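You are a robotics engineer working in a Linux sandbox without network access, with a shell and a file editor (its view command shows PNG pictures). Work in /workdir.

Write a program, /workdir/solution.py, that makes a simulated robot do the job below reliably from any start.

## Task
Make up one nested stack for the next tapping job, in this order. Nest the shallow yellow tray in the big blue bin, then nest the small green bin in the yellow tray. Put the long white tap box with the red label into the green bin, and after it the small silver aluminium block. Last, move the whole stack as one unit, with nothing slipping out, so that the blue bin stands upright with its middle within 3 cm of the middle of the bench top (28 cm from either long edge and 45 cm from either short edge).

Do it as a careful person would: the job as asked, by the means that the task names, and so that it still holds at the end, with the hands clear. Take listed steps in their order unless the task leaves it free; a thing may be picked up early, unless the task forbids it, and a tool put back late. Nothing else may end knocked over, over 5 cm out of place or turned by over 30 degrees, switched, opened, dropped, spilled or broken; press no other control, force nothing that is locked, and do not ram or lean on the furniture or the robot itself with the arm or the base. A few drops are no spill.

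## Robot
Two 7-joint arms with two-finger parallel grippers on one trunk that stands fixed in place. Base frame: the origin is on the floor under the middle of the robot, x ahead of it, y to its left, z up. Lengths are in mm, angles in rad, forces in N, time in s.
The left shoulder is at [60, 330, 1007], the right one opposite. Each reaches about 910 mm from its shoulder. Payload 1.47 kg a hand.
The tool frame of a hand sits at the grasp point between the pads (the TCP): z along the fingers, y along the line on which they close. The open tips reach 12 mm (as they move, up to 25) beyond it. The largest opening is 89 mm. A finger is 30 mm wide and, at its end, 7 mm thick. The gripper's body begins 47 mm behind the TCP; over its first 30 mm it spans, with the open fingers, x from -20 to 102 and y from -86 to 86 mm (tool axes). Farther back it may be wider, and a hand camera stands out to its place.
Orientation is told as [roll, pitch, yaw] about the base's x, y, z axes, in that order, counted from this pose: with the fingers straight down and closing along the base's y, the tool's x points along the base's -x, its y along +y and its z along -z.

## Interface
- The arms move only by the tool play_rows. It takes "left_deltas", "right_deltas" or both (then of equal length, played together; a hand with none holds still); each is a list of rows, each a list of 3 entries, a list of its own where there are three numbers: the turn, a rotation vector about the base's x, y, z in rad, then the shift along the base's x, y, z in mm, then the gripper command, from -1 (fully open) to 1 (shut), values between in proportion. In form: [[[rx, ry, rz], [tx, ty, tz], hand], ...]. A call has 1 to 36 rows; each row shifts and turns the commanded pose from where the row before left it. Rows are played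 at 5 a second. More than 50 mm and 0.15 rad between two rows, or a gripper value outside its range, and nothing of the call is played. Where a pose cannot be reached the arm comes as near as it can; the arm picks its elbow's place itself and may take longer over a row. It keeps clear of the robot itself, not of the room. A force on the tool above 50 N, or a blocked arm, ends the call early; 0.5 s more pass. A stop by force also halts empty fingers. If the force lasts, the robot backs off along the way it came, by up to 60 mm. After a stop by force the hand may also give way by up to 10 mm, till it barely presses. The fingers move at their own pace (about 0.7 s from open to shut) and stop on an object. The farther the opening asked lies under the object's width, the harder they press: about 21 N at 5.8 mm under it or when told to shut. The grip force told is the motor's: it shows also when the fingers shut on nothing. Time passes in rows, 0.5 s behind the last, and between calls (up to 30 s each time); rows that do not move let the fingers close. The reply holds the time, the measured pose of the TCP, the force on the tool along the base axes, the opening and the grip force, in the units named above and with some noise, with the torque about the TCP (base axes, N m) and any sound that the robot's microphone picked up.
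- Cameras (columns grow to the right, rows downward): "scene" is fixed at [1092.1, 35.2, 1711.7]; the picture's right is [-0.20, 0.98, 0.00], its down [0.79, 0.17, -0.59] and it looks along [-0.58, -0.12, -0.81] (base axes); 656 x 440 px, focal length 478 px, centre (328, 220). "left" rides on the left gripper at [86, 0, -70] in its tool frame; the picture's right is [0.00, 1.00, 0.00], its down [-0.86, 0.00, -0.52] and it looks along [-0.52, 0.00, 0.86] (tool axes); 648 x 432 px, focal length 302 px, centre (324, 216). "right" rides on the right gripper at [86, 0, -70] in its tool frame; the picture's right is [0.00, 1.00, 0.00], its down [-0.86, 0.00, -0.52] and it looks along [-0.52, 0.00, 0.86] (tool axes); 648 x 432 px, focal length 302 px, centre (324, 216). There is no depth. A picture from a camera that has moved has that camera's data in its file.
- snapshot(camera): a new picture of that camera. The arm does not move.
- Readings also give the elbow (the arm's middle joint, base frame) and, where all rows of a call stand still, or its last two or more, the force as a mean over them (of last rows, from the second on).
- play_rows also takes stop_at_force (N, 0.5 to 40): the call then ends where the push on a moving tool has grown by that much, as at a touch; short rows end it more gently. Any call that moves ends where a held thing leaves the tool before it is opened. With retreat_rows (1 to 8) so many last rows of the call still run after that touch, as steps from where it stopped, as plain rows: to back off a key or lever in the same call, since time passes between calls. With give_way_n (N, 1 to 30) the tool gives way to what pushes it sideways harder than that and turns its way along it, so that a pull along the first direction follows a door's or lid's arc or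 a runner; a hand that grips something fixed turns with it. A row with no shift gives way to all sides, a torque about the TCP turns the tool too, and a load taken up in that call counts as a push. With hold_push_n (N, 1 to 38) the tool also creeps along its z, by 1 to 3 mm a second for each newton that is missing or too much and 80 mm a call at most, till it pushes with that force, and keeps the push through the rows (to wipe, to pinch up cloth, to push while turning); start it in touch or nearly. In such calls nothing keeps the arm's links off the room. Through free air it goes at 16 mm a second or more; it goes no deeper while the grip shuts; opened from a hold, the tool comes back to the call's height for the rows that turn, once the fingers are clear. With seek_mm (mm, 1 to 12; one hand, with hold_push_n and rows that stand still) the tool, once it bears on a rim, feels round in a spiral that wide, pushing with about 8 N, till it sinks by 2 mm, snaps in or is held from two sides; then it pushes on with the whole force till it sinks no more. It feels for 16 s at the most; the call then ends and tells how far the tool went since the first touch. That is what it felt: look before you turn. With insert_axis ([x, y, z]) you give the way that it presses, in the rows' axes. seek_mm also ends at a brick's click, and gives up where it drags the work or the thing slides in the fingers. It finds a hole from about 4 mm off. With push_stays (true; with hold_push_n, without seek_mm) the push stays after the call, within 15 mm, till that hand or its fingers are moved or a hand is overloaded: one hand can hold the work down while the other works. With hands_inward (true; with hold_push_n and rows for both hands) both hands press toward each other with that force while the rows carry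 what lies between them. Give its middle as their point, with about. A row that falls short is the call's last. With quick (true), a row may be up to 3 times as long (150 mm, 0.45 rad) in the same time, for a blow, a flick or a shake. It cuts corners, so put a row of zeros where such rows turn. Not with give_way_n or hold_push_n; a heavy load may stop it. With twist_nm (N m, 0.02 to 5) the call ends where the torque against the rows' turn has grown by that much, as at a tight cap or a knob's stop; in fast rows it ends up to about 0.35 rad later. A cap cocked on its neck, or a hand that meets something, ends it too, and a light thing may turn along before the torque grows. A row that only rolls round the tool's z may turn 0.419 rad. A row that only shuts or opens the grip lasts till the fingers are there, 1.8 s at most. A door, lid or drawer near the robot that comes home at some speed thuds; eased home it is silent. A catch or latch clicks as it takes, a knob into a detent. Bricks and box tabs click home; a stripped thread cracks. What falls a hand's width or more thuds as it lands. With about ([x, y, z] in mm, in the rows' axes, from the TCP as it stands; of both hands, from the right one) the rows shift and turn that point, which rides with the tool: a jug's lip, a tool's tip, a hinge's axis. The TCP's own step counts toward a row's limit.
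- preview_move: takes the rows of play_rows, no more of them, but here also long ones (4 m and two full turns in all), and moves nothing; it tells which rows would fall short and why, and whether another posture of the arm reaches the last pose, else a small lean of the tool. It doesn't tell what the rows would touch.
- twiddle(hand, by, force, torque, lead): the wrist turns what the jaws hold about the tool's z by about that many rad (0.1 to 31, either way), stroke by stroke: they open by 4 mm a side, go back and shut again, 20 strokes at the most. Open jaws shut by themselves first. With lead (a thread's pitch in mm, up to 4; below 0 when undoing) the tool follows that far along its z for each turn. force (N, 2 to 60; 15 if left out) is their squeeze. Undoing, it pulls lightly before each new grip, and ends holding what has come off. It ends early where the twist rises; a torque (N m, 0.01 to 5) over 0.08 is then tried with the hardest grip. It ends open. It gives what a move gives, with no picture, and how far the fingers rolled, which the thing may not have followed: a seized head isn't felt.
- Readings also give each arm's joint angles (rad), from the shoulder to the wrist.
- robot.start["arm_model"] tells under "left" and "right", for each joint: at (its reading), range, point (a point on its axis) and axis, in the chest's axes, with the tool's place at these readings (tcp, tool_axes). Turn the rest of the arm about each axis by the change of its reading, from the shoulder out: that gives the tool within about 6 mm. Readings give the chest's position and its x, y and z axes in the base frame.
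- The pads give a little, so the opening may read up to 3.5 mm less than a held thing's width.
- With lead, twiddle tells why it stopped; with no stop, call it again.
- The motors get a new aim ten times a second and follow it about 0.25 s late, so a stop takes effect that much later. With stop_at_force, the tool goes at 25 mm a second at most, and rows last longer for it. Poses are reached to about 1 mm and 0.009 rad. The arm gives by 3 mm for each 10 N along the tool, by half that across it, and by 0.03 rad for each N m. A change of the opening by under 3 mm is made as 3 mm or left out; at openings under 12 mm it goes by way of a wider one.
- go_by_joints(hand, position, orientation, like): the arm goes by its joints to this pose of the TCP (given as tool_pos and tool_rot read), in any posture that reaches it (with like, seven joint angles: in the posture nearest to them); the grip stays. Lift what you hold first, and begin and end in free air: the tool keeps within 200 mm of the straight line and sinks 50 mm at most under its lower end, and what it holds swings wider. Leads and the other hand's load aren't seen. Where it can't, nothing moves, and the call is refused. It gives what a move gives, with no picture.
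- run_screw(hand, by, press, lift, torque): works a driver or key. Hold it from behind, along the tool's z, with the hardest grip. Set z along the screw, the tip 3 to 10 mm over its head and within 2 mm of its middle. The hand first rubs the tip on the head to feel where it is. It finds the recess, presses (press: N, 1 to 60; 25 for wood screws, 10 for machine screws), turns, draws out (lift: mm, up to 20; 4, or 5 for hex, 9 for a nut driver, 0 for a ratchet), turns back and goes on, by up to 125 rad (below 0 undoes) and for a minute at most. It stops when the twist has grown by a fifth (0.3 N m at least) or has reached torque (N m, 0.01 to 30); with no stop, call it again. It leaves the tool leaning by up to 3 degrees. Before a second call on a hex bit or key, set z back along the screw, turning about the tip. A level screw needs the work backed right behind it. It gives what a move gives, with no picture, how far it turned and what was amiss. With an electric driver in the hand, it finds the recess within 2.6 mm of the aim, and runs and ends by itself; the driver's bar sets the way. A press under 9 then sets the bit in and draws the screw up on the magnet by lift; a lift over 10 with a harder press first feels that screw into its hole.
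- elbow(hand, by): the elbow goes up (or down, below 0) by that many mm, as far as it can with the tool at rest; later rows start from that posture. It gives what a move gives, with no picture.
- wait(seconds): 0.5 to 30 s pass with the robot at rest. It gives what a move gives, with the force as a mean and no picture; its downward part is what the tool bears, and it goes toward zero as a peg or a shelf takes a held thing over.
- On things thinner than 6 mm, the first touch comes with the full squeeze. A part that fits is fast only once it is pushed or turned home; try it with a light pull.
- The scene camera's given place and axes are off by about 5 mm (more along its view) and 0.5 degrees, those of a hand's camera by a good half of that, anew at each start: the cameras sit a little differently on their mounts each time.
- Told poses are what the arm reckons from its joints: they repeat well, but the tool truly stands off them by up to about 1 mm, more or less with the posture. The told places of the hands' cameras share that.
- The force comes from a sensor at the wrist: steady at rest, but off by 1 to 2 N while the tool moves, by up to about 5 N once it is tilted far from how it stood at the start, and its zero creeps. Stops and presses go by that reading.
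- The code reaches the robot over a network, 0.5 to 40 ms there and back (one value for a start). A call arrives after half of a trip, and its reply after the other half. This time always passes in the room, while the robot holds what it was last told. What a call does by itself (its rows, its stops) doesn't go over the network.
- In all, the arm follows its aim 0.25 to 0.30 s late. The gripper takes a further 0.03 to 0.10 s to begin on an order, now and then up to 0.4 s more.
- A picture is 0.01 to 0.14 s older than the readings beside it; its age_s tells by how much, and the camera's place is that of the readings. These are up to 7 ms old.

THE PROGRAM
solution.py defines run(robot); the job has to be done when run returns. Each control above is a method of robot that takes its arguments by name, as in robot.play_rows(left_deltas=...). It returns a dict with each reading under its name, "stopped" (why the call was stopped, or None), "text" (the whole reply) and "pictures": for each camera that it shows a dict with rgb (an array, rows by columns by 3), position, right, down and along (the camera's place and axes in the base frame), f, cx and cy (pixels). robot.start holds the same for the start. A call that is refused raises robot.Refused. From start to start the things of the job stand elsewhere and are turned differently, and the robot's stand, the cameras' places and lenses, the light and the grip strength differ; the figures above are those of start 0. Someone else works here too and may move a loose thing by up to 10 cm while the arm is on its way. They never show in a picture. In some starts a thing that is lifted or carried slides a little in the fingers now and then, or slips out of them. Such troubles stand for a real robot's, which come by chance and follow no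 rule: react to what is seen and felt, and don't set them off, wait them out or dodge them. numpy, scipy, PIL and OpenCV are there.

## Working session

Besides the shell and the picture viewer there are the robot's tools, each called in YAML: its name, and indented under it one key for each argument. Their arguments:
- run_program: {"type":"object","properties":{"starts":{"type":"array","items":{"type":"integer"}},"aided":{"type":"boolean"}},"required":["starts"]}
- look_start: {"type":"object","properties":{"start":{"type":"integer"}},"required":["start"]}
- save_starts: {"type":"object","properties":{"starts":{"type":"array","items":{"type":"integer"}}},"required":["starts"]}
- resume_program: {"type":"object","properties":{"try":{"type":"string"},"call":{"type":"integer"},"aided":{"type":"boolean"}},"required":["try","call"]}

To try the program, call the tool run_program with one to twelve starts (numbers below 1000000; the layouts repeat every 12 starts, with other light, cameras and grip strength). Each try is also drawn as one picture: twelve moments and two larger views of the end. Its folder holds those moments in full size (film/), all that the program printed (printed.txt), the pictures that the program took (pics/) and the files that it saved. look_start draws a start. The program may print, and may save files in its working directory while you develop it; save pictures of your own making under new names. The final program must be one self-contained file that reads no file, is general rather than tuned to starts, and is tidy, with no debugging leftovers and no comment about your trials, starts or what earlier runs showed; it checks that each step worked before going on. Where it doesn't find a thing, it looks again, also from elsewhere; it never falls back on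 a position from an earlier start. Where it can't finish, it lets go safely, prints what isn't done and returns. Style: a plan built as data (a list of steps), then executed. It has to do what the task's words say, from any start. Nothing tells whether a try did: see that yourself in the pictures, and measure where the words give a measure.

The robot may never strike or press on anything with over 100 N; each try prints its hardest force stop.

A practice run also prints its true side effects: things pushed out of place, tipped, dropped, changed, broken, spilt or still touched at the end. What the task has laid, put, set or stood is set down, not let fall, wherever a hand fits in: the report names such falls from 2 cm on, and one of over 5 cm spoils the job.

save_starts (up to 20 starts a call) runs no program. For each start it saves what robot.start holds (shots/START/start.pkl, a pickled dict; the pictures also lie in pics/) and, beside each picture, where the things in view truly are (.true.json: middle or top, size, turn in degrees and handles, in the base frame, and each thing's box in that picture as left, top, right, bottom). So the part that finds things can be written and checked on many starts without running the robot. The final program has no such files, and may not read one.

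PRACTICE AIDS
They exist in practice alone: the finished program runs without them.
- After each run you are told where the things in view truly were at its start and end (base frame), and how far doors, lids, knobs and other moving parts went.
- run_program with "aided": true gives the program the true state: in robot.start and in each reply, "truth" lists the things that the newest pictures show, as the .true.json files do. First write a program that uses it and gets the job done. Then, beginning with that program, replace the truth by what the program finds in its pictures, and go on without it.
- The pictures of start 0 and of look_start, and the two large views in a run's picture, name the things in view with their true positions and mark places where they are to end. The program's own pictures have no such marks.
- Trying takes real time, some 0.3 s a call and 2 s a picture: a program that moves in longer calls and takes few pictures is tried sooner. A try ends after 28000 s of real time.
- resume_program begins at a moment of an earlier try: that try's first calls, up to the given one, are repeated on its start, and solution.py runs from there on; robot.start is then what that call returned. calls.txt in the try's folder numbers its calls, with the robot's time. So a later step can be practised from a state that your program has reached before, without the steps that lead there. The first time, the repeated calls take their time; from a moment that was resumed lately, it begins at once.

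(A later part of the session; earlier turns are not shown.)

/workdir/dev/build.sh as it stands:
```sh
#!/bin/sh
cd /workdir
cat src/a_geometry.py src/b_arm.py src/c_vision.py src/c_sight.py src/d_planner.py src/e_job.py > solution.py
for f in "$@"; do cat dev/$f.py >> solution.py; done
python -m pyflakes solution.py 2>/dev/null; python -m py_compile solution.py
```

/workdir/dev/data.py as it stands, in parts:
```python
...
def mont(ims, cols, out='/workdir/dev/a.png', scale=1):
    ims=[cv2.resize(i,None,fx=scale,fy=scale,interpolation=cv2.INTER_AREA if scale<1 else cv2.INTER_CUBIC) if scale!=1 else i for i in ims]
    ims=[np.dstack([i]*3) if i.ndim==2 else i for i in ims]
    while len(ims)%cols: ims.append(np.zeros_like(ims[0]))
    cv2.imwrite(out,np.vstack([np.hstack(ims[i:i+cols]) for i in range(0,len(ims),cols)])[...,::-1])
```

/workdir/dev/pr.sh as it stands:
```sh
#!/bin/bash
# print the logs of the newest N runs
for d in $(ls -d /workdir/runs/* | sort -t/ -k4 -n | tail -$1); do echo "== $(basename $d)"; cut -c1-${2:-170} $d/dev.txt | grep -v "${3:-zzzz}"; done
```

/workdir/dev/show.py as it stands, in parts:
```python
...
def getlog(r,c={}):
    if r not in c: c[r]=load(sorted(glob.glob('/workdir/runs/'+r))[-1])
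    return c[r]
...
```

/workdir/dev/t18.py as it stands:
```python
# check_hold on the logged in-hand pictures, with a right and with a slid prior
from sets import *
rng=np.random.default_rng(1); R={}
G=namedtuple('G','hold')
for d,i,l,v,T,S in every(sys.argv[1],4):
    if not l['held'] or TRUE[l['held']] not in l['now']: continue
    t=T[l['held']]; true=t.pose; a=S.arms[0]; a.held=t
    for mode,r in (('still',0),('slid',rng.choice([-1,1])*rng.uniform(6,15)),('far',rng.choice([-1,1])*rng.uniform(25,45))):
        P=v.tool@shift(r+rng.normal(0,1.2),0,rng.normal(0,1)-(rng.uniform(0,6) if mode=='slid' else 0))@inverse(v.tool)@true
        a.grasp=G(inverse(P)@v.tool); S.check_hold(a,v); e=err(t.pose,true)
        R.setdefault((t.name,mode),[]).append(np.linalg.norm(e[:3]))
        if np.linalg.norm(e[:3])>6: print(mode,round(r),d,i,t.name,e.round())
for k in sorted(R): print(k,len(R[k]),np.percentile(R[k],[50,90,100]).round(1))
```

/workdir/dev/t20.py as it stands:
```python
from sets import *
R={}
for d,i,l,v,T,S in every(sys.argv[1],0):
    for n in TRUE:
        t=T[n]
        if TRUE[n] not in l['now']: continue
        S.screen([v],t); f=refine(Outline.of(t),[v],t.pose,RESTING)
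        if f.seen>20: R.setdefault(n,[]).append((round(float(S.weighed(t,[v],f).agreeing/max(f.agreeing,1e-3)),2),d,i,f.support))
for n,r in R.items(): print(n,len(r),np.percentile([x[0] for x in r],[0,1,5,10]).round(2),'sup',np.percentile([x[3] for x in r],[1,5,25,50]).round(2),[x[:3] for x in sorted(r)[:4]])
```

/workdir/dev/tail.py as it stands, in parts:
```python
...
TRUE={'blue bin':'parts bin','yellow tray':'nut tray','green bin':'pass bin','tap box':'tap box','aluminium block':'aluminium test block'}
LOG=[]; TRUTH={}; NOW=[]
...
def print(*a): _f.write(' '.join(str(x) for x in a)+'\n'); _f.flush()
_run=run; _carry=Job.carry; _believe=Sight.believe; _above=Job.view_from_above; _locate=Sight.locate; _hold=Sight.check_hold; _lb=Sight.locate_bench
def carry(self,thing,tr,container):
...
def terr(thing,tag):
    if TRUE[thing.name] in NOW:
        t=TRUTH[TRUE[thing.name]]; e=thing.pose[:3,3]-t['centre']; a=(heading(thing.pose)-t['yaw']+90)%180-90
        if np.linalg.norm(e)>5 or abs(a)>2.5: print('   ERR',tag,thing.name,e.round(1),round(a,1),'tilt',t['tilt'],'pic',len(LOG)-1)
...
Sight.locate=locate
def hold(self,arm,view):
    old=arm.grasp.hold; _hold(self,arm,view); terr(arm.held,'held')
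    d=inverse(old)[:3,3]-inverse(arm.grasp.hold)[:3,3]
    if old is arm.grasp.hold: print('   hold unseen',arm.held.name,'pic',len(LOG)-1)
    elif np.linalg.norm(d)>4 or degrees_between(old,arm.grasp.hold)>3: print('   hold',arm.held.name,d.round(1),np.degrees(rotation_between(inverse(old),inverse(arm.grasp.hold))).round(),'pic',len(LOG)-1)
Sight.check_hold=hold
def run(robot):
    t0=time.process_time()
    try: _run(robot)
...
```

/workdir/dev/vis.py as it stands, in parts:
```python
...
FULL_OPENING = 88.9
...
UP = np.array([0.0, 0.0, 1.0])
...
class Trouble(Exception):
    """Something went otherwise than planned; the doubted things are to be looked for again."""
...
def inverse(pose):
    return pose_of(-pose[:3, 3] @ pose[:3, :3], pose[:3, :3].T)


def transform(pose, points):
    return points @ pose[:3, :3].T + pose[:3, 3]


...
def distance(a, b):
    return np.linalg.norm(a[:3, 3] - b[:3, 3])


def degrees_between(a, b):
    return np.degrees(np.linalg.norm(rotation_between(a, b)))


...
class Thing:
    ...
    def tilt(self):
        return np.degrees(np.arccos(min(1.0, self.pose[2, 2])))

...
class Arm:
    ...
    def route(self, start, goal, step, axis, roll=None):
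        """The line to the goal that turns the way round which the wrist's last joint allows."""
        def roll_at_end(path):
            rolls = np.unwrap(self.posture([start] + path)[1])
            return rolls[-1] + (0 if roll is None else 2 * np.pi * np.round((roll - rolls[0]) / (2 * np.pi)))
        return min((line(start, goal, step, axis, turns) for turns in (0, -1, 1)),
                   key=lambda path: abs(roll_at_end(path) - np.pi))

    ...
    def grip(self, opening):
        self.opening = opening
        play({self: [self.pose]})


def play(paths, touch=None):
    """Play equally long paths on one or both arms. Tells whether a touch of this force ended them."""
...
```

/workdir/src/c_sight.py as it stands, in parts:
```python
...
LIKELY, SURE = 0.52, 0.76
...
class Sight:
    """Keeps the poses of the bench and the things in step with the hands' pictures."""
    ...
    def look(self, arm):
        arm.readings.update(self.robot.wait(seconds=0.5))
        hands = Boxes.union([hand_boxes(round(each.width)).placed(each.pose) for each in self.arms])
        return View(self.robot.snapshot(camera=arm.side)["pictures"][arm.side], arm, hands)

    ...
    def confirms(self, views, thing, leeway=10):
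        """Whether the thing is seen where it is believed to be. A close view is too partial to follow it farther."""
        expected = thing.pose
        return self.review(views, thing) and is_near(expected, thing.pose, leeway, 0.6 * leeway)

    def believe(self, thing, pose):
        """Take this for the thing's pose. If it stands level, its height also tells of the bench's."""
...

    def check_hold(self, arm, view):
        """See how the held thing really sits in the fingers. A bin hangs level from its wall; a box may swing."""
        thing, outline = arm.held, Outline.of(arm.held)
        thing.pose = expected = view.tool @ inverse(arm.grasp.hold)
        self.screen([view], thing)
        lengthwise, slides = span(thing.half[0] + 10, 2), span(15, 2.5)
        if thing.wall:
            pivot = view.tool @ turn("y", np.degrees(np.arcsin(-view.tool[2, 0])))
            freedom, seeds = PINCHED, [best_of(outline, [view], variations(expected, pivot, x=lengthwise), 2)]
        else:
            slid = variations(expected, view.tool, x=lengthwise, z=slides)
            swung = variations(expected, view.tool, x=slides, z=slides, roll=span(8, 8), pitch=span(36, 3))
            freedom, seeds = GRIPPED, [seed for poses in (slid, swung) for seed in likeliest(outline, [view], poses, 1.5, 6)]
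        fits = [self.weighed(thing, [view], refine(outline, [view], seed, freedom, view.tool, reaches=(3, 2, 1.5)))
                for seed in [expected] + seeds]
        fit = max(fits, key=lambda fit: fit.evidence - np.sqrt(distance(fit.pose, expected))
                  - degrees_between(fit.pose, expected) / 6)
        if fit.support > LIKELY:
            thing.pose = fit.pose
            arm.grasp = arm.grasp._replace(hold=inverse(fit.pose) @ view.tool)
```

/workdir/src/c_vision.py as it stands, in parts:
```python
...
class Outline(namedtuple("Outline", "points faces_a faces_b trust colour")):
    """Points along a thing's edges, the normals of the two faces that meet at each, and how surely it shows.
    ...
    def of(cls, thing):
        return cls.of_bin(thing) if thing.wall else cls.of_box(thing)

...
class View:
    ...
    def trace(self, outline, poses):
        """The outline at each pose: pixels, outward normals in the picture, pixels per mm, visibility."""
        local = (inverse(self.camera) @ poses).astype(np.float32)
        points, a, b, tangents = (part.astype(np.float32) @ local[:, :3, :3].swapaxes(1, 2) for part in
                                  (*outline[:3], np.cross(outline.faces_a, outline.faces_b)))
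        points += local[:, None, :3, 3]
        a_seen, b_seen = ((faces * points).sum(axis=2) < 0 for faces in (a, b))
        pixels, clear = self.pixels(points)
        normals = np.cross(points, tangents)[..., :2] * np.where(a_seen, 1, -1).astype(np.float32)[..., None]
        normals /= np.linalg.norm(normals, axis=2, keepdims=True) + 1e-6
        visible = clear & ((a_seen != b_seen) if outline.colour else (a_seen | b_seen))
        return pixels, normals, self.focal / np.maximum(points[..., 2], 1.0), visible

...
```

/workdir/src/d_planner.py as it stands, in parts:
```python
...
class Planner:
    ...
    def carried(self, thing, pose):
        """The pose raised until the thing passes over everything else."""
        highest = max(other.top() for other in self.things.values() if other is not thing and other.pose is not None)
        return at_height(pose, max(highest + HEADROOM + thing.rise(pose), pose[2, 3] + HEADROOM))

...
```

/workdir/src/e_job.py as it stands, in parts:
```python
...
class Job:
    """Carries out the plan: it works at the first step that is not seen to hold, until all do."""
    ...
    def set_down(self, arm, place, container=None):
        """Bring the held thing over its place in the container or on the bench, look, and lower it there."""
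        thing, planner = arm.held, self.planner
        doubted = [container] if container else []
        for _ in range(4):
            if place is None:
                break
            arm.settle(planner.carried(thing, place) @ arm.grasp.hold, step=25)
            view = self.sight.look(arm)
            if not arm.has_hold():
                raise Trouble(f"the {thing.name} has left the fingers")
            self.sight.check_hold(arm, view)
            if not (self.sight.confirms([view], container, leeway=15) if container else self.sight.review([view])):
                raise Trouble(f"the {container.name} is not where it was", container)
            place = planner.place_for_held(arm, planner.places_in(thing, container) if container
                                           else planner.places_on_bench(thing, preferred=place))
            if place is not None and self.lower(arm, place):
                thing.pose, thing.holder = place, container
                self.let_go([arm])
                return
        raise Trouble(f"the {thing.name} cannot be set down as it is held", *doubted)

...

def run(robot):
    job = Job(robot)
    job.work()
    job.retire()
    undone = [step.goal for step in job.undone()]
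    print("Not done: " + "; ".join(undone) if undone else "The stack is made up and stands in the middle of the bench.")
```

View /workdir/dev/a.png

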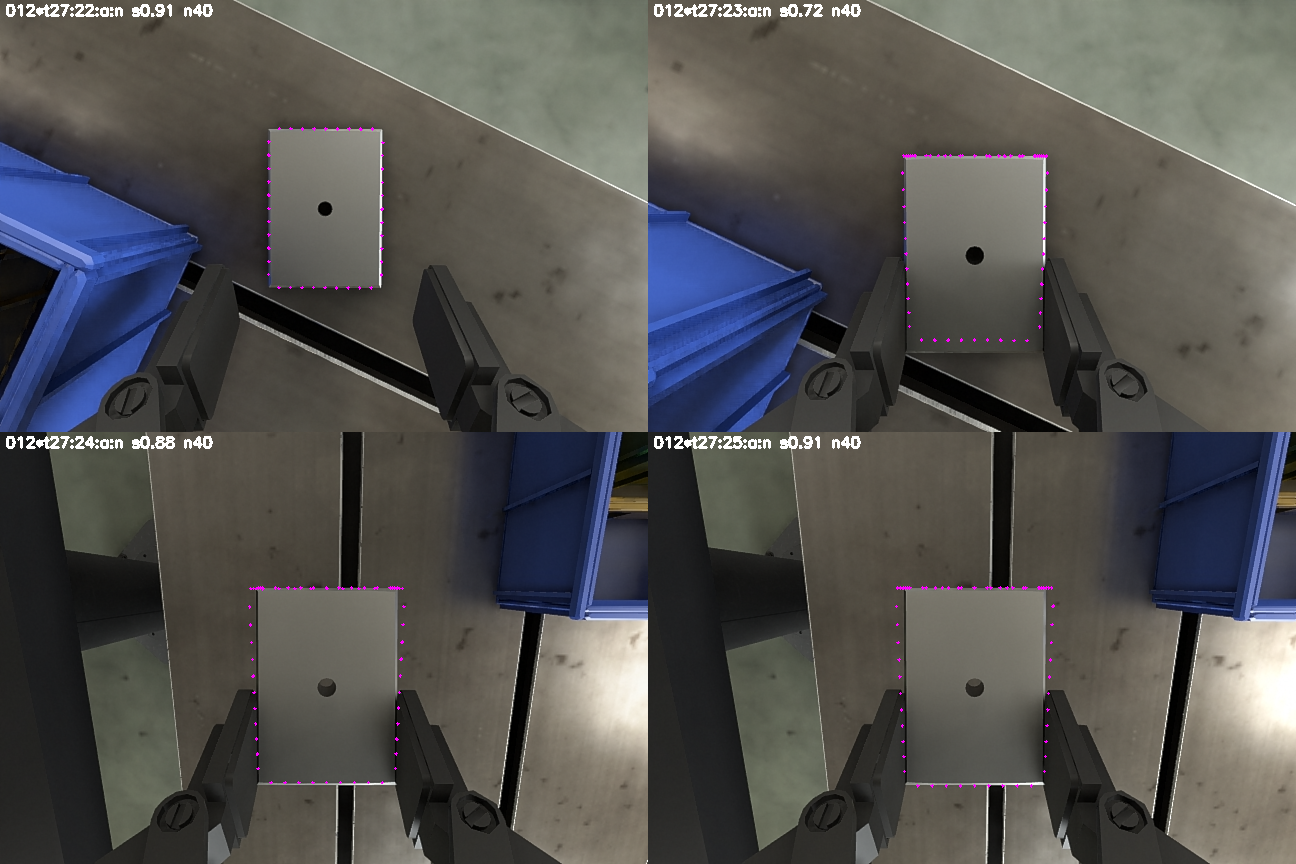

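```bash
cd /workdir && python - <<'EOF'
def sub(path, old, new, n=1):
    s=open(path).read(); assert s.count(old)==n, (path, old, s.count(old)); open(path,'w').write(s.replace(old,new))
S='src/c_sight.py'; V='src/c_vision.py'; J='src/e_job.py'
sub(V,'''        a_seen, b_seen = ((faces * points).sum(axis=2) < 0 for faces in (a, b))
''','''        edge_on = 0 if outline.colour else 0.15 * np.linalg.norm(points, axis=2)
        a_seen, b_seen = ((faces * points).sum(axis=2) < -edge_on for faces in (a, b))
''')
sub(S,'''    def check_hold(self, arm, view):
        """See how the held thing really sits in the fingers. A bin hangs level from its wall; a box may swing."""
        thing, outline = arm.held, Outline.of(arm.held)
        thing.pose = expected = view.tool @ inverse(arm.grasp.hold)
''','''    def held_pose(self, arm, view):
        """Where the held thing really sits in the fingers. A bin hangs level from its wall; a box may swing."""
        thing, outline, expected = arm.held, Outline.of(arm.held), view.tool @ inverse(arm.grasp.hold)
''')
sub(S,'''degrees_between(fit.pose, expected) / 6)
        if fit.support > LIKELY:
            thing.pose = fit.pose
            arm.grasp = arm.grasp._replace(hold=inverse(fit.pose) @ view.tool)
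''','''degrees_between(fit.pose, expected) / 3)
        return fit.pose if fit.support > LIKELY else expected
''')
sub(J,'''            self.sight.check_hold(arm, view)
''','''            thing.pose = self.sight.held_pose(arm, view)
            arm.grasp = arm.grasp._replace(hold=inverse(thing.pose) @ arm.pose)
''')
sub(J,'''        expected = thing.pose
        self.sight.check_hold(arm, self.sight.look(arm))
        if distance(thing.pose, expected) > 20:
''','''        if distance(thing.pose, self.sight.held_pose(arm, self.sight.look(arm))) > 20:
''')
T='dev/tail.py'
s=open(T).read(); a=s.index('def hold('); b=s.index('def run(robot)')
s=s[:a]+'''def hold(self,arm,view):
    old=view.tool@inverse(arm.grasp.hold); new=_hold(self,arm,view); keep=arm.held.pose; arm.held.pose=new; terr(arm.held,'held'); arm.held.pose=keep
    d=(inverse(view.tool)@new)[:3,3]-(inverse(view.tool)@old)[:3,3]
    if not d.any(): print('   hold unseen',arm.held.name,'pic',len(LOG)-1)
    elif np.linalg.norm(d)>4 or degrees_between(old,new)>3: print('   hold',arm.held.name,d.round(1),round(degrees_between(old,new)),'pic',len(LOG)-1)
    return new
Sight.held_pose=hold
'''+s[b:]
open(T,'w').write(s.replace('Sight.check_hold','Sight.held_pose'))
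sub('dev/t18.py','S.check_hold(a,v)','t.pose=S.held_pose(a,v)'); sub('dev/t19.py','S.check_hold(a,v)','t.pose=S.held_pose(a,v)')
sub('dev/t18.py','''np.linalg.norm(e[:3])>6: print(mode,round(r),d,i,t.name,e.round())''','''np.linalg.norm(e[:3])>6 or t.tilt()>4: print(mode,round(r),d,i,t.name,e.round(),'tilt',round(t.tilt()),l['truth'][TRUE[t.name]]['tilt'])''')
EOF
cd dev; export OMP_NUM_THREADS=1; (python t18.py '012*' > /tmp/o1 & python t18.py '01[01]*' > /tmp/o2; wait); cat /tmp/o1 /tmp/o2 | grep -v "^slid.*\(bin\|tray\)"; (python t20.py '012*' & python t20.py '01[01]*'; wait) | grep "tap\|block" | cut -c1-80
```

```text
slid -14 012_start27 24 aluminium block [ 0.  0.  1. -0.] tilt 5 10
slid -14 012_start27 27 aluminium block [-0.  1. -0. -0.] tilt 6 9
far 43 012_start31 17 tap box [  1. -12.   0.   0.] tilt 1 12
('aluminium block', 'far') 25 [1.1 2.  2.8]
('aluminium block', 'slid') 25 [0.8 1.7 2.2]
('aluminium block', 'still') 25 [1.1 2.1 2.4]
('green bin', 'far') 16 [1.6 2.2 2.5]
('green bin', 'slid') 16 [ 2.1  8.8 13.7]
('green bin', 'still') 16 [1.5 2.1 2.9]
('tap box', 'far') 16 [ 1.1  2.2 11.6]
('tap box', 'slid') 16 [1.  1.7 2. ]
('tap box', 'still') 16 [0.9 1.5 2.1]
('yellow tray', 'far') 16 [1.6 5.  5.5]
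('yellow tray', 'slid') 16 [ 4.7  7.  13.5]
('yellow tray', 'still') 16 [1.1 1.8 2.2]
far -35 010_start5 6 yellow tray [-1. -0. -7. -0.] tilt 0 1
far -32 011_start7 14 tap box [ 2. 16. -2. -0.] tilt 2 12
slid -15 011_start7 15 tap box [ 1. 17. -1. -0.] tilt 2 12
far -33 011_start7 15 tap box [ 1. 17. -1. -0.] tilt 2 12
('aluminium block', 'far') 17 [0.8 1.5 3.6]
('aluminium block', 'slid') 17 [0.9 2.3 2.9]
('aluminium block', 'still') 17 [1.  1.7 2.5]
('green bin', 'far') 14 [1.3 1.7 2.5]
('green bin', 'slid') 14 [2.5 9.4 9.6]
('green bin', 'still') 14 [1.3 1.9 2.5]
('tap box', 'far') 23 [ 1.1  4.6 17.5]
('tap box', 'slid') 23 [ 1.3  4.3 17.5]
('tap box', 'still') 23 [1.1 2.3 2.5]
('yellow tray', 'far') 16 [1.3 4.4 6.9]
('yellow tray', 'slid') 16 [ 4.3 13.1 13.8]
('yellow tray', 'still') 16 [1.4 2.1 5.9]
tap box 155 [1. 1. 1. 1.] sup [0.6  0.65 0.82 0.87] [(1.0, '012_start27', 0), (1
aluminium block 154 [1. 1. 1. 1.] sup [0.57 0.72 0.83 0.88] [(1.0, '012_start27'
tap box 283 [1. 1. 1. 1.] sup [0.61 0.7  0.82 0.87] [(1.0, '010_start1', 0), (1.
aluminium block 246 [1. 1. 1. 1.] sup [0.7  0.77 0.85 0.88] [(1.0, '010_start1',
```

```bash
cd /workdir/dev && python - <<'EOF'
from show import *
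for r,rg in (('011*t7',range(12,18)),('012*t31',range(14,20))):
  L=getlog(r)
  for i in rg:
    l=L[i]; t=l['truth']['tap box']; c=transform(inverse(l['tool']),np.array(t['centre']))
    print(i,l['t'],l['side'],l['held'],l['width'],np.round(t['centre']),t['tilt'],'in tool',c.round(1),'toolz',l['tool'][:3,2].round(2),'y',l['tool'][:3,1].round(2))
EOF
python show.py '012*t31:15:t:n' '012*t31:16:t:n' '012*t31:17:t:n' '012*t31:18:t:n'
```

```text
12 102.6 left None 48.8 [331. 129. 787.] 0 in tool [ 20.2  23.8 152. ] toolz [ 0.26  0.09 -0.96] y [-0.91  0.35 -0.21]
13 105.0 left None 48.8 [331. 129. 787.] 0 in tool [ 0.6  1.2 49.5] toolz [ 0.26  0.08 -0.96] y [-0.9   0.37 -0.21]
14 113.5 left tap box 31.4 [478. 201. 882.] 12 in tool [ 0.6  1.6 27.6] toolz [-0.    0.18 -0.98] y [-1.  0.  0.]
15 116.0 left tap box 31.4 [466. 201. 882.] 12 in tool [ 0.6  1.  28.1] toolz [-0.01  0.15 -0.99] y [-1.    0.    0.01]
16 118.5 left tap box 31.4 [483. 199. 885.] 10 in tool [ 0.9  1.9 28.4] toolz [ 0.04  0.16 -0.99] y [-1.    0.01 -0.04]
17 128.7 left None 40.3 [484. 200. 796.] 0 in tool [ 20.3   5.5 144. ] toolz [ 0.05  0.17 -0.98] y [-1.    0.02 -0.04]
14 103.2 left None 48.8 [331. 129. 787.] 0 in tool [ 16.7  23.9 152.6] toolz [ 0.25  0.09 -0.96] y [-0.91  0.35 -0.21]
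15 105.5 left None 48.8 [331. 129. 787.] 0 in tool [ 1.3 -0.3 49.3] toolz [ 0.25  0.09 -0.96] y [-0.9   0.38 -0.2 ]
16 110.0 left tap box 31.1 [331. 129. 787.] 0 in tool [ 0.6  0.7 28.8] toolz [ 0.26  0.08 -0.96] y [-0.9   0.38 -0.21]
17 116.9 left tap box 31.1 [476. 197. 885.] 12 in tool [ 0.7  1.  29.1] toolz [ 0.    0.17 -0.99] y [-1.    0.01  0.  ]
18 127.7 left None 40.3 [480. 196. 796.] 0 in tool [ 21.3   2.5 143.9] toolz [ 0.01  0.17 -0.99] y [-1.    0.01 -0.01]
19 133.1 left None 35.6 [480. 196. 796.] 0 in tool [-35.2   0.2 145.4] toolz [ 0.  0. -1.] y [0. 1. 0.]
```

View /workdir/dev/a.png

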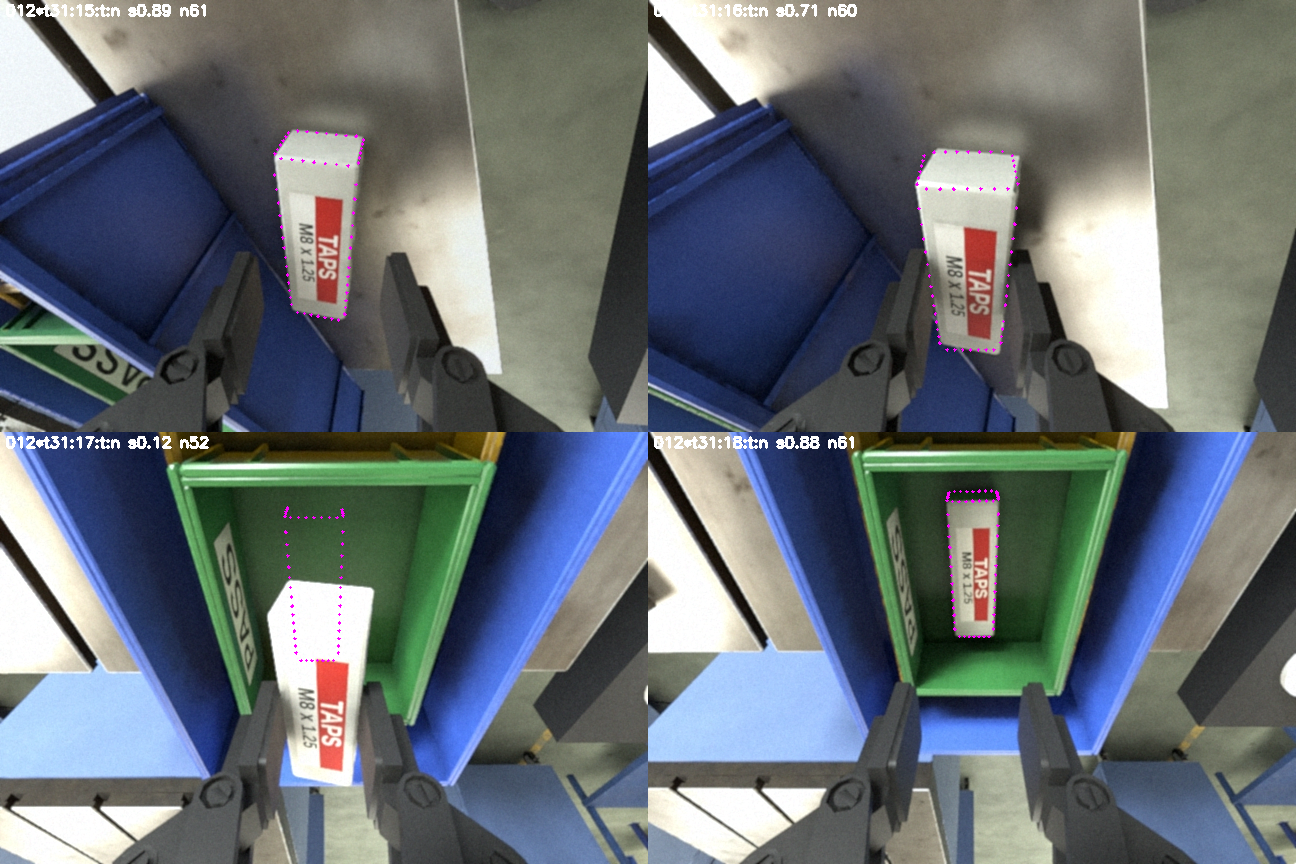

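```bash
cd /workdir && cat > dev/drop.py <<'EOF'

# ---- dev only: let each thing fall once on its way
_sd=Job.set_down; DROPPED=set()
def set_down(self,arm,place,container=None):
    thing=arm.held
    if container and thing.name not in DROPPED:
        DROPPED.add(thing.name)
        rng=np.random.default_rng(int(arm.robot.start['pictures']['scene']['rgb'].sum())+len(DROPPED))
        f=rng.choice([0,.2,.4,.55,.7,.85,1.0])
        roll = np.pi + arm.outward * arm.readings[arm.side + "_joint angles"][6]
        path=arm.route(arm.pose,self.planner.carried(thing,place)@arm.grasp.hold,25,UP,roll); path=path[:int(round(f*len(path)))]
        if path: play({arm:path})
        arm.grip(min(arm.width+25,FULL_OPENING)); arm.robot.wait(seconds=1); arm.grip(0)
        t={t['name']:t for t in arm.robot.snapshot(camera='scene').get('truth',[])}.get(TRUE[thing.name],{})
        print('DROP',thing.name,f,'width',arm.width,t.get('centre'),'tilt',t.get('tilt'))
        raise Trouble('it left the tool')
    return _sd(self,arm,place,container)
Job.set_down=set_down
EOF
dev/build.sh tail drop
```

```text
(no output)
```

run_program:
  starts: [0,1,2,4]
  aided: true

```text
start 0: the program ran to its end; ended at 321 s after 227 calls; force stops 0; side effects: nut tray was dropped, not set down; nut tray was let fall 9 cm into its place; picture: runs/013_start0/film.png
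truly, at the start (base frame, mm): nut tray middle [673.0, -171.0, 796.0], turned 73.0 degrees; parts bin middle [444.0, 248.0, 816.0], turned 90.0 degrees; pass bin middle [400.0, -140.0, 806.0], turned 90.0 degrees; yellow nut tray top [673.0, -171.0, 780.0], turned 73.0 degrees; tap box middle [262.0, -84.0, 787.0], turned 133.0 degrees; aluminium test block middle [676.0, -4.0, 788.0], turned 132.0 degrees; first spare bench top top [490.0, -110.0, 776.0], turned 90.0 degrees; tape measure middle [280.0, -490.0, 809.0], turned 0.0 degrees
truly, at the end (base frame, mm): nut tray middle [442.0, 253.0, 799.0], turned 91.0 degrees; parts bin middle [442.0, 247.0, 816.0], turned 90.0 degrees; pass bin middle [442.0, 255.0, 812.0], turned 90.0 degrees; yellow nut tray top [442.0, 253.0, 783.0], turned 91.0 degrees; tap box middle [450.0, 255.0, 835.0], turned -134.0 degrees; aluminium test block middle [676.0, -4.0, 788.0], turned 132.0 degrees; first spare bench top top [490.0, -110.0, 776.0], turned 90.0 degrees; tape measure middle [280.0, -490.0, 809.0], turned 0.0 degrees
truly, parts that move: first spare bench left drawer slides from 0 (shut) to 380 (open) mm: 0 at the start, 0 to 0 on the way, 0 at the end; first spare bench right drawer slides from 0 (shut) to 380 (open) mm: 0 at the start, 0 to 0 on the way, 0 at the end; first spare bench left door latch turns from 0 (shut) to 90 (open) degrees: 0 at the start, 0 to 0 on the way, 0 at the end

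start 1: the program ran to its end; ended at 688 s after 359 calls; force stops 0; side effects: taps8 was dropped, not set down; stock block was dropped, not set down; tap box was let fall 8 cm into its place; picture: runs/013_start1/film.png
truly, at the start (base frame, mm): nut tray middle [658.0, -247.0, 796.0], turned 70.0 degrees; parts bin middle [490.0, 138.0, 816.0], turned 90.0 degrees; pass bin middle [456.0, -141.0, 806.0], turned 0.0 degrees; yellow nut tray top [658.0, -247.0, 780.0], turned 70.0 degrees; tap box middle [343.0, 33.0, 787.0], turned -118.0 degrees; aluminium test block middle [690.0, 193.0, 788.0], turned 176.0 degrees; first spare bench top top [540.0, -160.0, 776.0], turned 90.0 degrees; tape measure middle [330.0, -540.0, 809.0], turned 0.0 degrees
truly, at the end (base frame, mm): nut tray middle [491.0, 148.0, 799.0], turned 90.0 degrees; parts bin middle [490.0, 140.0, 816.0], turned 90.0 degrees; pass bin middle [492.0, 149.0, 812.0], turned 90.0 degrees; yellow nut tray top [491.0, 148.0, 783.0], turned 90.0 degrees; tap box middle [455.0, 132.0, 796.0], turned -90.0 degrees; aluminium test block middle [491.0, 150.0, 810.0], turned 106.0 degrees; first spare bench top top [540.0, -160.0, 776.0], turned 90.0 degrees; tape measure middle [330.0, -540.0, 809.0], turned 0.0 degrees
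truly, parts that move: first spare bench left drawer slides from 0 (shut) to 380 (open) mm: 0 at the start, 0 to 0 on the way, 0 at the end; first spare bench right drawer slides from 0 (shut) to 380 (open) mm: 0 at the start, 0 to 0 on the way, 0 at the end

start 2: the program ran to its end; ended at 433 s after 321 calls; force stops 0; side effects: nut tray was dropped, not set down; nut tray was let fall 8 cm into its place; picture: runs/013_start2/film.png
truly, at the start (base frame, mm): nut tray middle [600.0, -210.0, 796.0], turned 90.0 degrees; parts bin middle [447.0, 189.0, 816.0], turned 90.0 degrees; pass bin middle [315.0, -162.0, 806.0], turned -23.0 degrees; yellow nut tray top [600.0, -210.0, 780.0], turned 90.0 degrees; tap box middle [284.0, -19.0, 787.0], turned -5.0 degrees; aluminium test block middle [646.0, 40.0, 788.0], turned 54.0 degrees; first spare bench top top [490.0, -160.0, 776.0], turned 90.0 degrees; tape measure middle [280.0, -540.0, 809.0], turned 0.0 degrees
truly, at the end (base frame, mm): nut tray middle [495.0, -152.0, 799.0], turned 94.0 degrees; parts bin middle [491.0, -156.0, 816.0], turned 90.0 degrees; pass bin middle [496.0, -153.0, 812.0], turned 94.0 degrees; yellow nut tray top [495.0, -152.0, 783.0], turned 94.0 degrees; tap box middle [534.0, -149.0, 796.0], turned 94.0 degrees; aluminium test block middle [482.0, -154.0, 797.0], turned -86.0 degrees; first spare bench top top [490.0, -160.0, 776.0], turned 90.0 degrees; tape measure middle [280.0, -540.0, 809.0], turned 0.0 degrees
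truly, parts that move: first spare bench left drawer slides from 0 (shut) to 380 (open) mm: 0 at the start, 0 to 0 on the way, 0 at the end; first spare bench right drawer slides from 0 (shut) to 380 (open) mm: 0 at the start, 0 to 0 on the way, 0 at the end

start 4: the program ran to its end; ended at 518 s after 345 calls; force stops 0; side effects: taps8 was dropped, not set down; tap box was let fall 8 cm into its place; picture: runs/013_start4/film.png
truly, at the start (base frame, mm): nut tray middle [720.0, -230.0, 796.0], turned -113.0 degrees; parts bin middle [408.0, 202.0, 816.0], turned 90.0 degrees; pass bin middle [469.0, -191.0, 806.0], turned -85.0 degrees; yellow nut tray top [720.0, -230.0, 780.0], turned -113.0 degrees; tap box middle [470.0, -21.0, 787.0], turned -7.0 degrees; aluminium test block middle [674.0, 9.0, 788.0], turned 49.0 degrees; first spare bench top top [590.0, -160.0, 776.0], turned 90.0 degrees; tape measure middle [380.0, -540.0, 809.0], turned 0.0 degrees
truly, at the end (base frame, mm): nut tray middle [406.0, 193.0, 799.0], turned -90.0 degrees; parts bin middle [408.0, 202.0, 816.0], turned 90.0 degrees; pass bin middle [410.0, 193.0, 812.0], turned -90.0 degrees; tap box middle [403.0, 176.0, 800.0], turned 67.0 degrees; aluminium test block middle [674.0, 9.0, 788.0], turned 49.0 degrees; first spare bench top top [590.0, -160.0, 776.0], turned 90.0 degrees; tape measure middle [380.0, -540.0, 809.0], turned 0.0 degrees
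```

```bash
cd /workdir && dev/pr.sh 4 150
```

```text
== 013_start0
   ERR  tap box [-0.9  2.2  1.7] -3.9 tilt 0 pic 3
   ERR  aluminium block [-2.5 -0.5  2.2] 5.5 tilt 0 pic 3
carry yellow tray right cost 1.6 lean 0 to blue bin [10.  0.] t 21.1 pic 4
DROP yellow tray 1.0 width 0.0 [443.0, 253.0, 799.0] tilt 0
While trying to nest the yellow tray in the blue bin: it left the tool
  above [444. 258. 896.] () pic 7
   moved yellow tray [444. 258. 896.] -> [440. 254. 800.] 0 tilt 0 pic 7
carry green bin right cost 1.2 lean 0 to yellow tray [0. 0.] t 58.0 pic 8
DROP green bin 0.2 width 0.0 [408.0, -73.0, 806.0] tilt 0
While trying to nest the green bin in the yellow tray: it left the tool
  above [408. -66. 906.] () pic 11
   moved green bin [408. -66. 906.] -> [406. -72. 807.] 2 tilt 0 pic 11
carry green bin right cost 1.2 lean 0 to yellow tray [0. 0.] t 82.3 pic 12
carry tap box left cost 0.0 lean 0 to green bin [ 0. -6.] t 109.0 pic 17
DROP tap box 0.7 width 0.0 [367.0, 134.0, 829.0] tilt 90
While trying to put the tap box into the green bin: it left the tool
  above [393. 153. 886.] () pic 20
   MISS tap box {'needed': 0.76} pic 20
  above [393. 153. 886.] ((-70, 100),) pic 21
   MISS tap box {'anyhow': True} pic 21
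  above [393. 153. 886.] ((-70, -100),) pic 22
   MISS tap box {'anyhow': True} pic 22
  above [393. 153. 886.] ((60, 0),) pic 23
   ERR  tap box [1.8 0.9 1.6] -3.5 tilt 90 pic 23
   moved tap box [393. 153. 886.] -> [369. 135. 831.] 56 tilt 0 pic 23
carry tap box left cost 1.0 lean 10 to green bin [-0. -8.] t 175.9 pic 24
   ERR held tap box [-0.1 -0.8  0.9] 7.6 tilt 90 pic 26
   ERR held tap box [0.6 0.7 1.8] -31.6 tilt 91 pic 27
   ERR  tap box [ 0.8 -0.2  0.7] 36.9 tilt 90 pic 28
   ERR  tap box [ 0.7 -0.   0.9] 36.7 tilt 90 pic 29
While trying to make room beside the tap box: the fingers met something beside the tap box
  above [451. 255. 836.] () pic 30
   MISS tap box {'needed': 0.76} pic 30
  above [450. 256. 836.] ((-70, 100),) pic 31
   ERR  tap box [0.4 0.  0.9] 37.7 tilt 90 pic 31
   ERR  tap box [ 0.8 -0.1  1. ] 37.3 tilt 90 pic 32
While trying to make room beside the tap box: the fingers met something beside the tap box
  above [451. 255. 836.] () pic 33
   ERR  tap box [0.5 0.1 0.8] 39.2 tilt 90 pic 33
   ERR  tap box [0.6 0.1 0.9] 39.4 tilt 90 pic 33
   ERR  tap box [0.7 0.  1.1] 39.5 tilt 90 pic 34
While trying to make room beside the tap box: the fingers met something beside the tap box
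  above [451. 255. 836.] () pic 35
   ERR  tap box [0.6 0.  0.8] 40.5 tilt 90 pic 35
   ERR  tap box [0.6 0.  0.9] 40.6 tilt 90 pic 35
   ERR  tap box [ 1.  -0.3  0.9] 40.5 tilt 90 pic 36
While trying to make room beside the tap box: the fingers met something beside the tap box
  above [451. 255. 836.] () pic 37
   MISS tap box {'needed': 0.76} pic 37
  above [449. 255. 836.] ((-70, 100),) pic 38
   ERR  tap box [ 0.4 -0.3  0.8] 41.2 tilt 90 pic 38
   ERR  tap box [ 0.9 -0.2  0.9] 41.2 tilt 90 pic 39
While trying to make room beside the tap box: the fingers met something beside the tap box
  above [451. 255. 836.] () pic 40
   ERR  tap box [0.5 0.  0.8] 41.4 tilt 90 pic 40
   ERR  tap box [ 0.5 -0.   0.9] 41.6 tilt 90 pic 40
While trying to make room beside the tap box: the fingers met something beside the tap box
  above [452. 254. 836.] () pic 42
   MISS tap box {'needed': 0.76} pic 42
  above [451. 255. 836.] ((-70, 100),) pic 43
   ERR  tap box [ 0.9 -0.   0.8] 42.5 tilt 90 pic 43
   ERR  tap box [ 1.3 -0.2  1. ] 42.3 tilt 90 pic 44
While trying to make room beside the tap box: the fingers met something beside the tap box
  above [451. 255. 836.] () pic 45
   MISS tap box {'needed': 0.76} pic 45
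  above [450. 255. 836.] ((-70, 100),) pic 46
   ERR  tap box [ 0.8 -0.1  1.4] 43.1 tilt 90 pic 46
Not done: make room beside the tap box; put the block into the green bin; move the stack to the middle of the bench; look the stack over
cpu 50 pics 47
== 013_start1
carry yellow tray right cost 1.6 lean 0 to blue bin [10.  0.] t 20.9 pic 4
DROP yellow tray 0.4 width 0.0 [626.0, -96.0, 796.0] tilt 0
While trying to nest the yellow tray in the blue bin: it left the tool
  above [589. -82. 895.] () pic 7
   moved yellow tray [589. -82. 895.] -> [626. -96. 797.] 8 tilt 0 pic 7
carry yellow tray right cost 1.6 lean 0 to blue bin [10.  0.] t 54.3 pic 8
carry green bin left cost 1.2 lean 0 to yellow tray [0. 0.] t 80.6 pic 13
DROP green bin 0.2 width 0.0 [459.0, -105.0, 806.0] tilt 0
While trying to nest the green bin in the yellow tray: it left the tool
  above [475. -70. 905.] () pic 16
   moved green bin [475. -70. 905.] -> [ 460. -104.  807.] 25 tilt 0 pic 16
carry green bin left cost 1.2 lean 0 to yellow tray [0. 0.] t 112.6 pic 17
carry tap box left cost 2.3 lean 10 to green bin [ 0. -4.] t 141.1 pic 22
DROP tap box 0.85 width 0.0 [478.0, 133.0, 796.0] tilt 0
While trying to put the tap box into the green bin: it left the tool
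  above [477. 136. 886.] () pic 25
   moved tap box [477. 136. 885.] -> [477. 133. 796.] 2 tilt 0 pic 25
carry aluminium block left cost 0.0 lean 0 to green bin [  0. -16.] t 188.3 pic 28
DROP aluminium block 0.7 width 0.0 [491.0, 150.0, 810.0] tilt 90
While trying to put the block into the green bin: it left the tool
  above [564. 162. 886.] () pic 31
   MISS aluminium block {'needed': 0.76} pic 31
  above [564. 162. 886.] ((-70, 100),) pic 32
   MISS aluminium block {'anyhow': True} pic 32
  above [564. 162. 886.] ((-70, -100),) pic 33
   MISS aluminium block {'anyhow': True} pic 33
  above [564. 162. 886.] ((60, 0),) pic 34
   MISS aluminium block {'anyhow': True} pic 34
   MISS aluminium block {} pic 38
   ERR  aluminium block [-249.3 -158.1   -8.4] -9.3 tilt 90 pic 38
carry aluminium block right cost 0.0 lean 20 to green bin [ -0. -16.] t 280.1 pic 39
   MISS aluminium block {} pic 39
While trying to put the block into the green bin: the aluminium block is not where it was
  above [242.  -8. 802.] () pic 40
   MISS aluminium block {'needed': 0.76} pic 40
  above [242.  -8. 802.] ((-70, 100),) pic 41
   MISS aluminium block {'anyhow': True} pic 41
  above [242.  -8. 802.] ((-70, -100),) pic 42
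   MISS aluminium block {'anyhow': True} pic 42
  above [242.  -8. 802.] ((60, 0),) pic 43
   MISS aluminium block {'anyhow': True} pic 43
   MISS aluminium block {} pic 47
   ERR  aluminium block [-250.6 -162.9  -12.8] -17.6 tilt 90 pic 47
carry aluminium block right cost 0.0 lean 7 to green bin [  0. -16.] t 360.5 pic 48
   MISS aluminium block {} pic 48
While trying to put the block into the green bin: the aluminium block is not where it was
  above [240. -13. 797.] () pic 49
   MISS aluminium block {'needed': 0.76} pic 49
  above [240. -13. 797.] ((-70, 100),) pic 50
   MISS aluminium block {'anyhow': True} pic 50
  above [240. -13. 797.] ((-70, -100),) pic 51
   MISS aluminium block {'anyhow': True} pic 51
  above [240. -13. 797.] ((60, 0),) pic 52
   MISS aluminium block {'anyhow': True} pic 52
   MISS aluminium block {} pic 56
   MISS aluminium block {'anyhow': True} pic 56
   MISS aluminium block {} pic 62
   MISS aluminium block {'anyhow': True} pic 62
While trying to find the bench and the things: not found: aluminium block
   MISS aluminium block {} pic 66
   ERR  aluminium block [-250.1 -170.   -12.6] -21.9 tilt 90 pic 66
carry aluminium block right cost 0.0 lean 16 to green bin [  0. -16.] t 487.2 pic 67
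   MISS aluminium block {} pic 67
While trying to put the block into the green bin: the aluminium block is not where it was
  above [241. -20. 797.] () pic 68
   MISS aluminium block {'needed': 0.76} pic 68
  above [241. -20. 797.] ((-70, 100),) pic 69
   MISS aluminium block {'anyhow': True} pic 69
  above [241. -20. 797.] ((-70, -100),) pic 70
   MISS aluminium block {'anyhow': True} pic 70
  above [241. -20. 797.] ((60, 0),) pic 71
   MISS aluminium block {'anyhow': True} pic 71
   MISS aluminium block {} pic 75
   ERR  aluminium block [-252.1 -138.9   -8.7] -6.7 tilt 90 pic 75
carry aluminium block right cost 0.0 lean 32 to green bin [  0. -16.] t 567.0 pic 76
   MISS aluminium block {} pic 76
While trying to put the block into the green bin: the aluminium block is not where it was
  above [239.  11. 801.] () pic 77
   MISS aluminium block {'needed': 0.76} pic 77
  above [239.  11. 801.] ((-70, 100),) pic 78
   MISS aluminium block {'anyhow': True} pic 78
  above [239.  11. 801.] ((-70, -100),) pic 79
   MISS aluminium block {'anyhow': True} pic 79
  above [239.  11. 801.] ((60, 0),) pic 80
   MISS aluminium block {'anyhow': True} pic 80
   MISS aluminium block {} pic 84
   MISS aluminium block {'anyhow': True} pic 84
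   MISS aluminium block {} pic 90
   MISS aluminium block {'anyhow': True} pic 90
While trying to find the bench and the things: not found: aluminium block
Not done: find the bench and the things; make room beside the tap box; put the block into the green bin; move the stack to the middle of the bench; lo
cpu 228 pics 91
== 013_start2
carry yellow tray right cost 1.6 lean 0 to blue bin [10. -0.] t 21.4 pic 4
DROP yellow tray 1.0 width 0.0 [452.0, 193.0, 799.0] tilt 0
While trying to nest the yellow tray in the blue bin: it left the tool
  above [446. 199. 896.] () pic 7
   moved yellow tray [446. 199. 896.] -> [451. 193. 800.] 4 tilt 0 pic 7
carry green bin left cost 1.2 lean 0 to yellow tray [0. 0.] t 57.8 pic 8
DROP green bin 0.55 width 3.2 [365.0, -2.0, 887.0] tilt 18
While trying to nest the green bin in the yellow tray: it left the tool
   ERR held green bin [ 5.4 -6.7 17. ] -0.0 tilt 18 pic 11
   hold green bin [16.3 -0.5  1.4] 1 pic 11
   ERR held green bin [ 6.  -5.8 16.9] -0.0 tilt 19 pic 12
   ERR held green bin [ 5.7 -5.8 16.6] -0.1 tilt 18 pic 13
   ERR held green bin [ 5.5 -6.3 15.9] -0.1 tilt 18 pic 14
While getting clear: the green bin cannot be set down as it is held
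   ERR held green bin [ 7.1 -6.6 16.4] -0.1 tilt 18 pic 15
   ERR held green bin [ 6.3 -7.6 16.6] -0.1 tilt 17 pic 16
   ERR held green bin [ 6.9 -7.3 15.9] 0.0 tilt 17 pic 17
   ERR held green bin [ 6.1 -6.5 16.5] 0.0 tilt 16 pic 18
While getting clear: the green bin cannot be set down as it is held
  above [ 449. -156.  834.] () pic 19
   moved green bin [ 449. -156.  834.] -> [ 440. -148.  806.] 0 tilt 0 pic 19
carry green bin left cost 1.2 lean 0 to yellow tray [0. 0.] t 155.9 pic 20
carry tap box left cost 0.0 lean 0 to green bin [0. 6.] t 184.2 pic 25
   moved tap box [283. -19. 788.] -> [ 310. -104.  788.] 2 tilt 0 pic 26
While trying to put the tap box into the green bin: the tap box is not where it was
  above [ 310. -104.  788.] () pic 27
carry tap box left cost 0.0 lean 0 to green bin [0. 6.] t 197.9 pic 28
DROP tap box 0.2 width 0.0 [329.0, -74.0, 787.0] tilt 0
While trying to put the tap box into the green bin: it left the tool
  above [339. -45. 887.] () pic 31
   moved tap box [339. -45. 887.] -> [329. -74. 789.] 0 tilt 0 pic 31
carry tap box left cost 0.0 lean 0 to green bin [0. 6.] t 224.5 pic 32
carry aluminium block left cost 0.0 lean 0 to green bin [  0. -16.] t 276.2 pic 39
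DROP aluminium block 0.4 width 0.0 None tilt None
While trying to put the block into the green bin: it left the tool
  above [569.  95. 887.] () pic 42
   moved aluminium block [569.  95. 887.] -> [705.  38. 789.] 83 tilt 0 pic 42
carry aluminium block right cost 2.0 lean 20 to green bin [  0. -16.] t 303.2 pic 43
While trying to put the block into the green bin: the right hand fell short
  above [ 488. -107.  789.] () pic 47
carry aluminium block left cost 0.0 lean 0 to green bin [  0. -16.] t 345.5 pic 48
  above [ 490. -157.  818.] () pic 59
The stack is made up and stands in the middle of the bench.
cpu 20 pics 60
== 013_start4
carry yellow tray right cost 1.6 lean 0 to blue bin [10.  0.] t 21.1 pic 4
DROP yellow tray 0.4 width 0.0 [605.0, -69.0, 812.0] tilt 8
While trying to nest the yellow tray in the blue bin: it left the tool
  above [602. -60. 893.] () pic 7
   MISS yellow tray {'needed': 0.76} pic 7
  above [602. -60. 893.] ((-70, 100),) pic 8
   moved yellow tray [602. -60. 893.] -> [605. -70. 815.] 11 tilt 7 pic 8
carry yellow tray left cost 1.6 lean 7 to blue bin [-10.   0.] t 59.0 pic 9
carry green bin left cost 1.2 lean 0 to yellow tray [0. 0.] t 105.1 pic 14
DROP green bin 0.2 width 0.0 [453.0, -121.0, 806.0] tilt 0
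While trying to nest the green bin in the yellow tray: it left the tool
  above [ 455. -119.  904.] () pic 17
   moved green bin [ 455. -119.  904.] -> [ 453. -121.  806.] 1 tilt 0 pic 17
carry green bin right cost 1.2 lean 0 to yellow tray [0. 0.] t 128.6 pic 18
   moved green bin [ 453. -121.  806.] -> [ 401. -143.  806.] 2 tilt 0 pic 19
While trying to nest the green bin in the yellow tray: the green bin is not where it was
  above [ 401. -143.  806.] () pic 20
carry green bin right cost 1.2 lean 0 to yellow tray [0. 0.] t 145.1 pic 21
carry tap box right cost 0.0 lean 0 to green bin [0. 6.] t 173.0 pic 26
DROP tap box 0.85 width 0.0 [403.0, 176.0, 800.0] tilt 90
While trying to put the tap box into the green bin: it left the tool
  above [411. 164. 886.] () pic 29
   MISS tap box {'needed': 0.76} pic 29
  above [411. 164. 886.] ((-70, 100),) pic 30
   MISS tap box {'anyhow': True} pic 30
  above [411. 164. 886.] ((-70, -100),) pic 31
   MISS tap box {'anyhow': True} pic 31
  above [411. 164. 886.] ((60, 0),) pic 32
   MISS tap box {'anyhow': True} pic 32
   MISS tap box {} pic 36
   MISS tap box {'anyhow': True} pic 36
   MISS tap box {} pic 42
   MISS tap box {'anyhow': True} pic 42
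While trying to find the bench and the things: not found: tap box
   MISS tap box {} pic 46
   MISS tap box {'anyhow': True} pic 46
   MISS tap box {} pic 52
   MISS tap box {'anyhow': True} pic 52
While trying to find the bench and the things: not found: tap box
   MISS tap box {} pic 56
   MISS tap box {'anyhow': True} pic 56
   MISS tap box {} pic 62
   MISS tap box {'anyhow': True} pic 62
While trying to find the bench and the things: not found: tap box
   MISS tap box {} pic 66
   MISS tap box {'anyhow': True} pic 66
   MISS tap box {} pic 72
   MISS tap box {'anyhow': True} pic 72
While trying to find the bench and the things: not found: tap box
   MISS tap box {} pic 76
   MISS tap box {'anyhow': True} pic 76
   MISS tap box {} pic 82
   MISS tap box {'anyhow': True} pic 82
While trying to find the bench and the things: not found: tap box
   MISS tap box {} pic 86
   MISS tap box {'anyhow': True} pic 86
   MISS tap box {} pic 92
   MISS tap box {'anyhow': True} pic 92
While trying to find the bench and the things: not found: tap box
Not done: find the bench and the things; put the tap box into the green bin; make room beside the tap box; put the block into the green bin; move the 
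cpu 78 pics 93
```

```bash
cd /workdir/dev && python - <<'EOF'
from show import *
ims=[]
for r,i in (('013*t1',31),('013*t1',33),('013*t4',29),('013*t4',31),('013*t0',20),('013*t0',22)):
    l=getlog(r)[i]; ims.append(l['pic']['rgb']); print({k:v for k,v in l['truth']['tap box' if r!='013*t1' else 'aluminium test block'].items()})
mont(ims,2)
EOF
```

```text
{'name': 'aluminium test block', 'centre': [491.0, 150.0, 810.0], 'size': [70.0, 50.0, 25.0], 'yaw': 106.0, 'tilt': 90, 'foot_top_z': [785.0, 835.0]}
{'name': 'aluminium test block', 'centre': [491.0, 150.0, 810.0], 'size': [70.0, 50.0, 25.0], 'yaw': 106.0, 'tilt': 90, 'foot_top_z': [785.0, 835.0]}
{'name': 'tap box', 'centre': [403.0, 176.0, 800.0], 'size': [100.0, 30.0, 22.0], 'yaw': 67.0, 'tilt': 90, 'foot_top_z': [785.0, 815.0]}
{'name': 'tap box', 'centre': [403.0, 176.0, 800.0], 'size': [100.0, 30.0, 22.0], 'yaw': 67.0, 'tilt': 90, 'foot_top_z': [785.0, 815.0]}
{'name': 'tap box', 'centre': [367.0, 134.0, 829.0], 'size': [100.0, 30.0, 22.0], 'yaw': -4.0, 'tilt': 90, 'foot_top_z': [779.0, 879.0]}
{'name': 'tap box', 'centre': [367.0, 134.0, 829.0], 'size': [100.0, 30.0, 22.0], 'yaw': -4.0, 'tilt': 90, 'foot_top_z': [779.0, 879.0]}
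```

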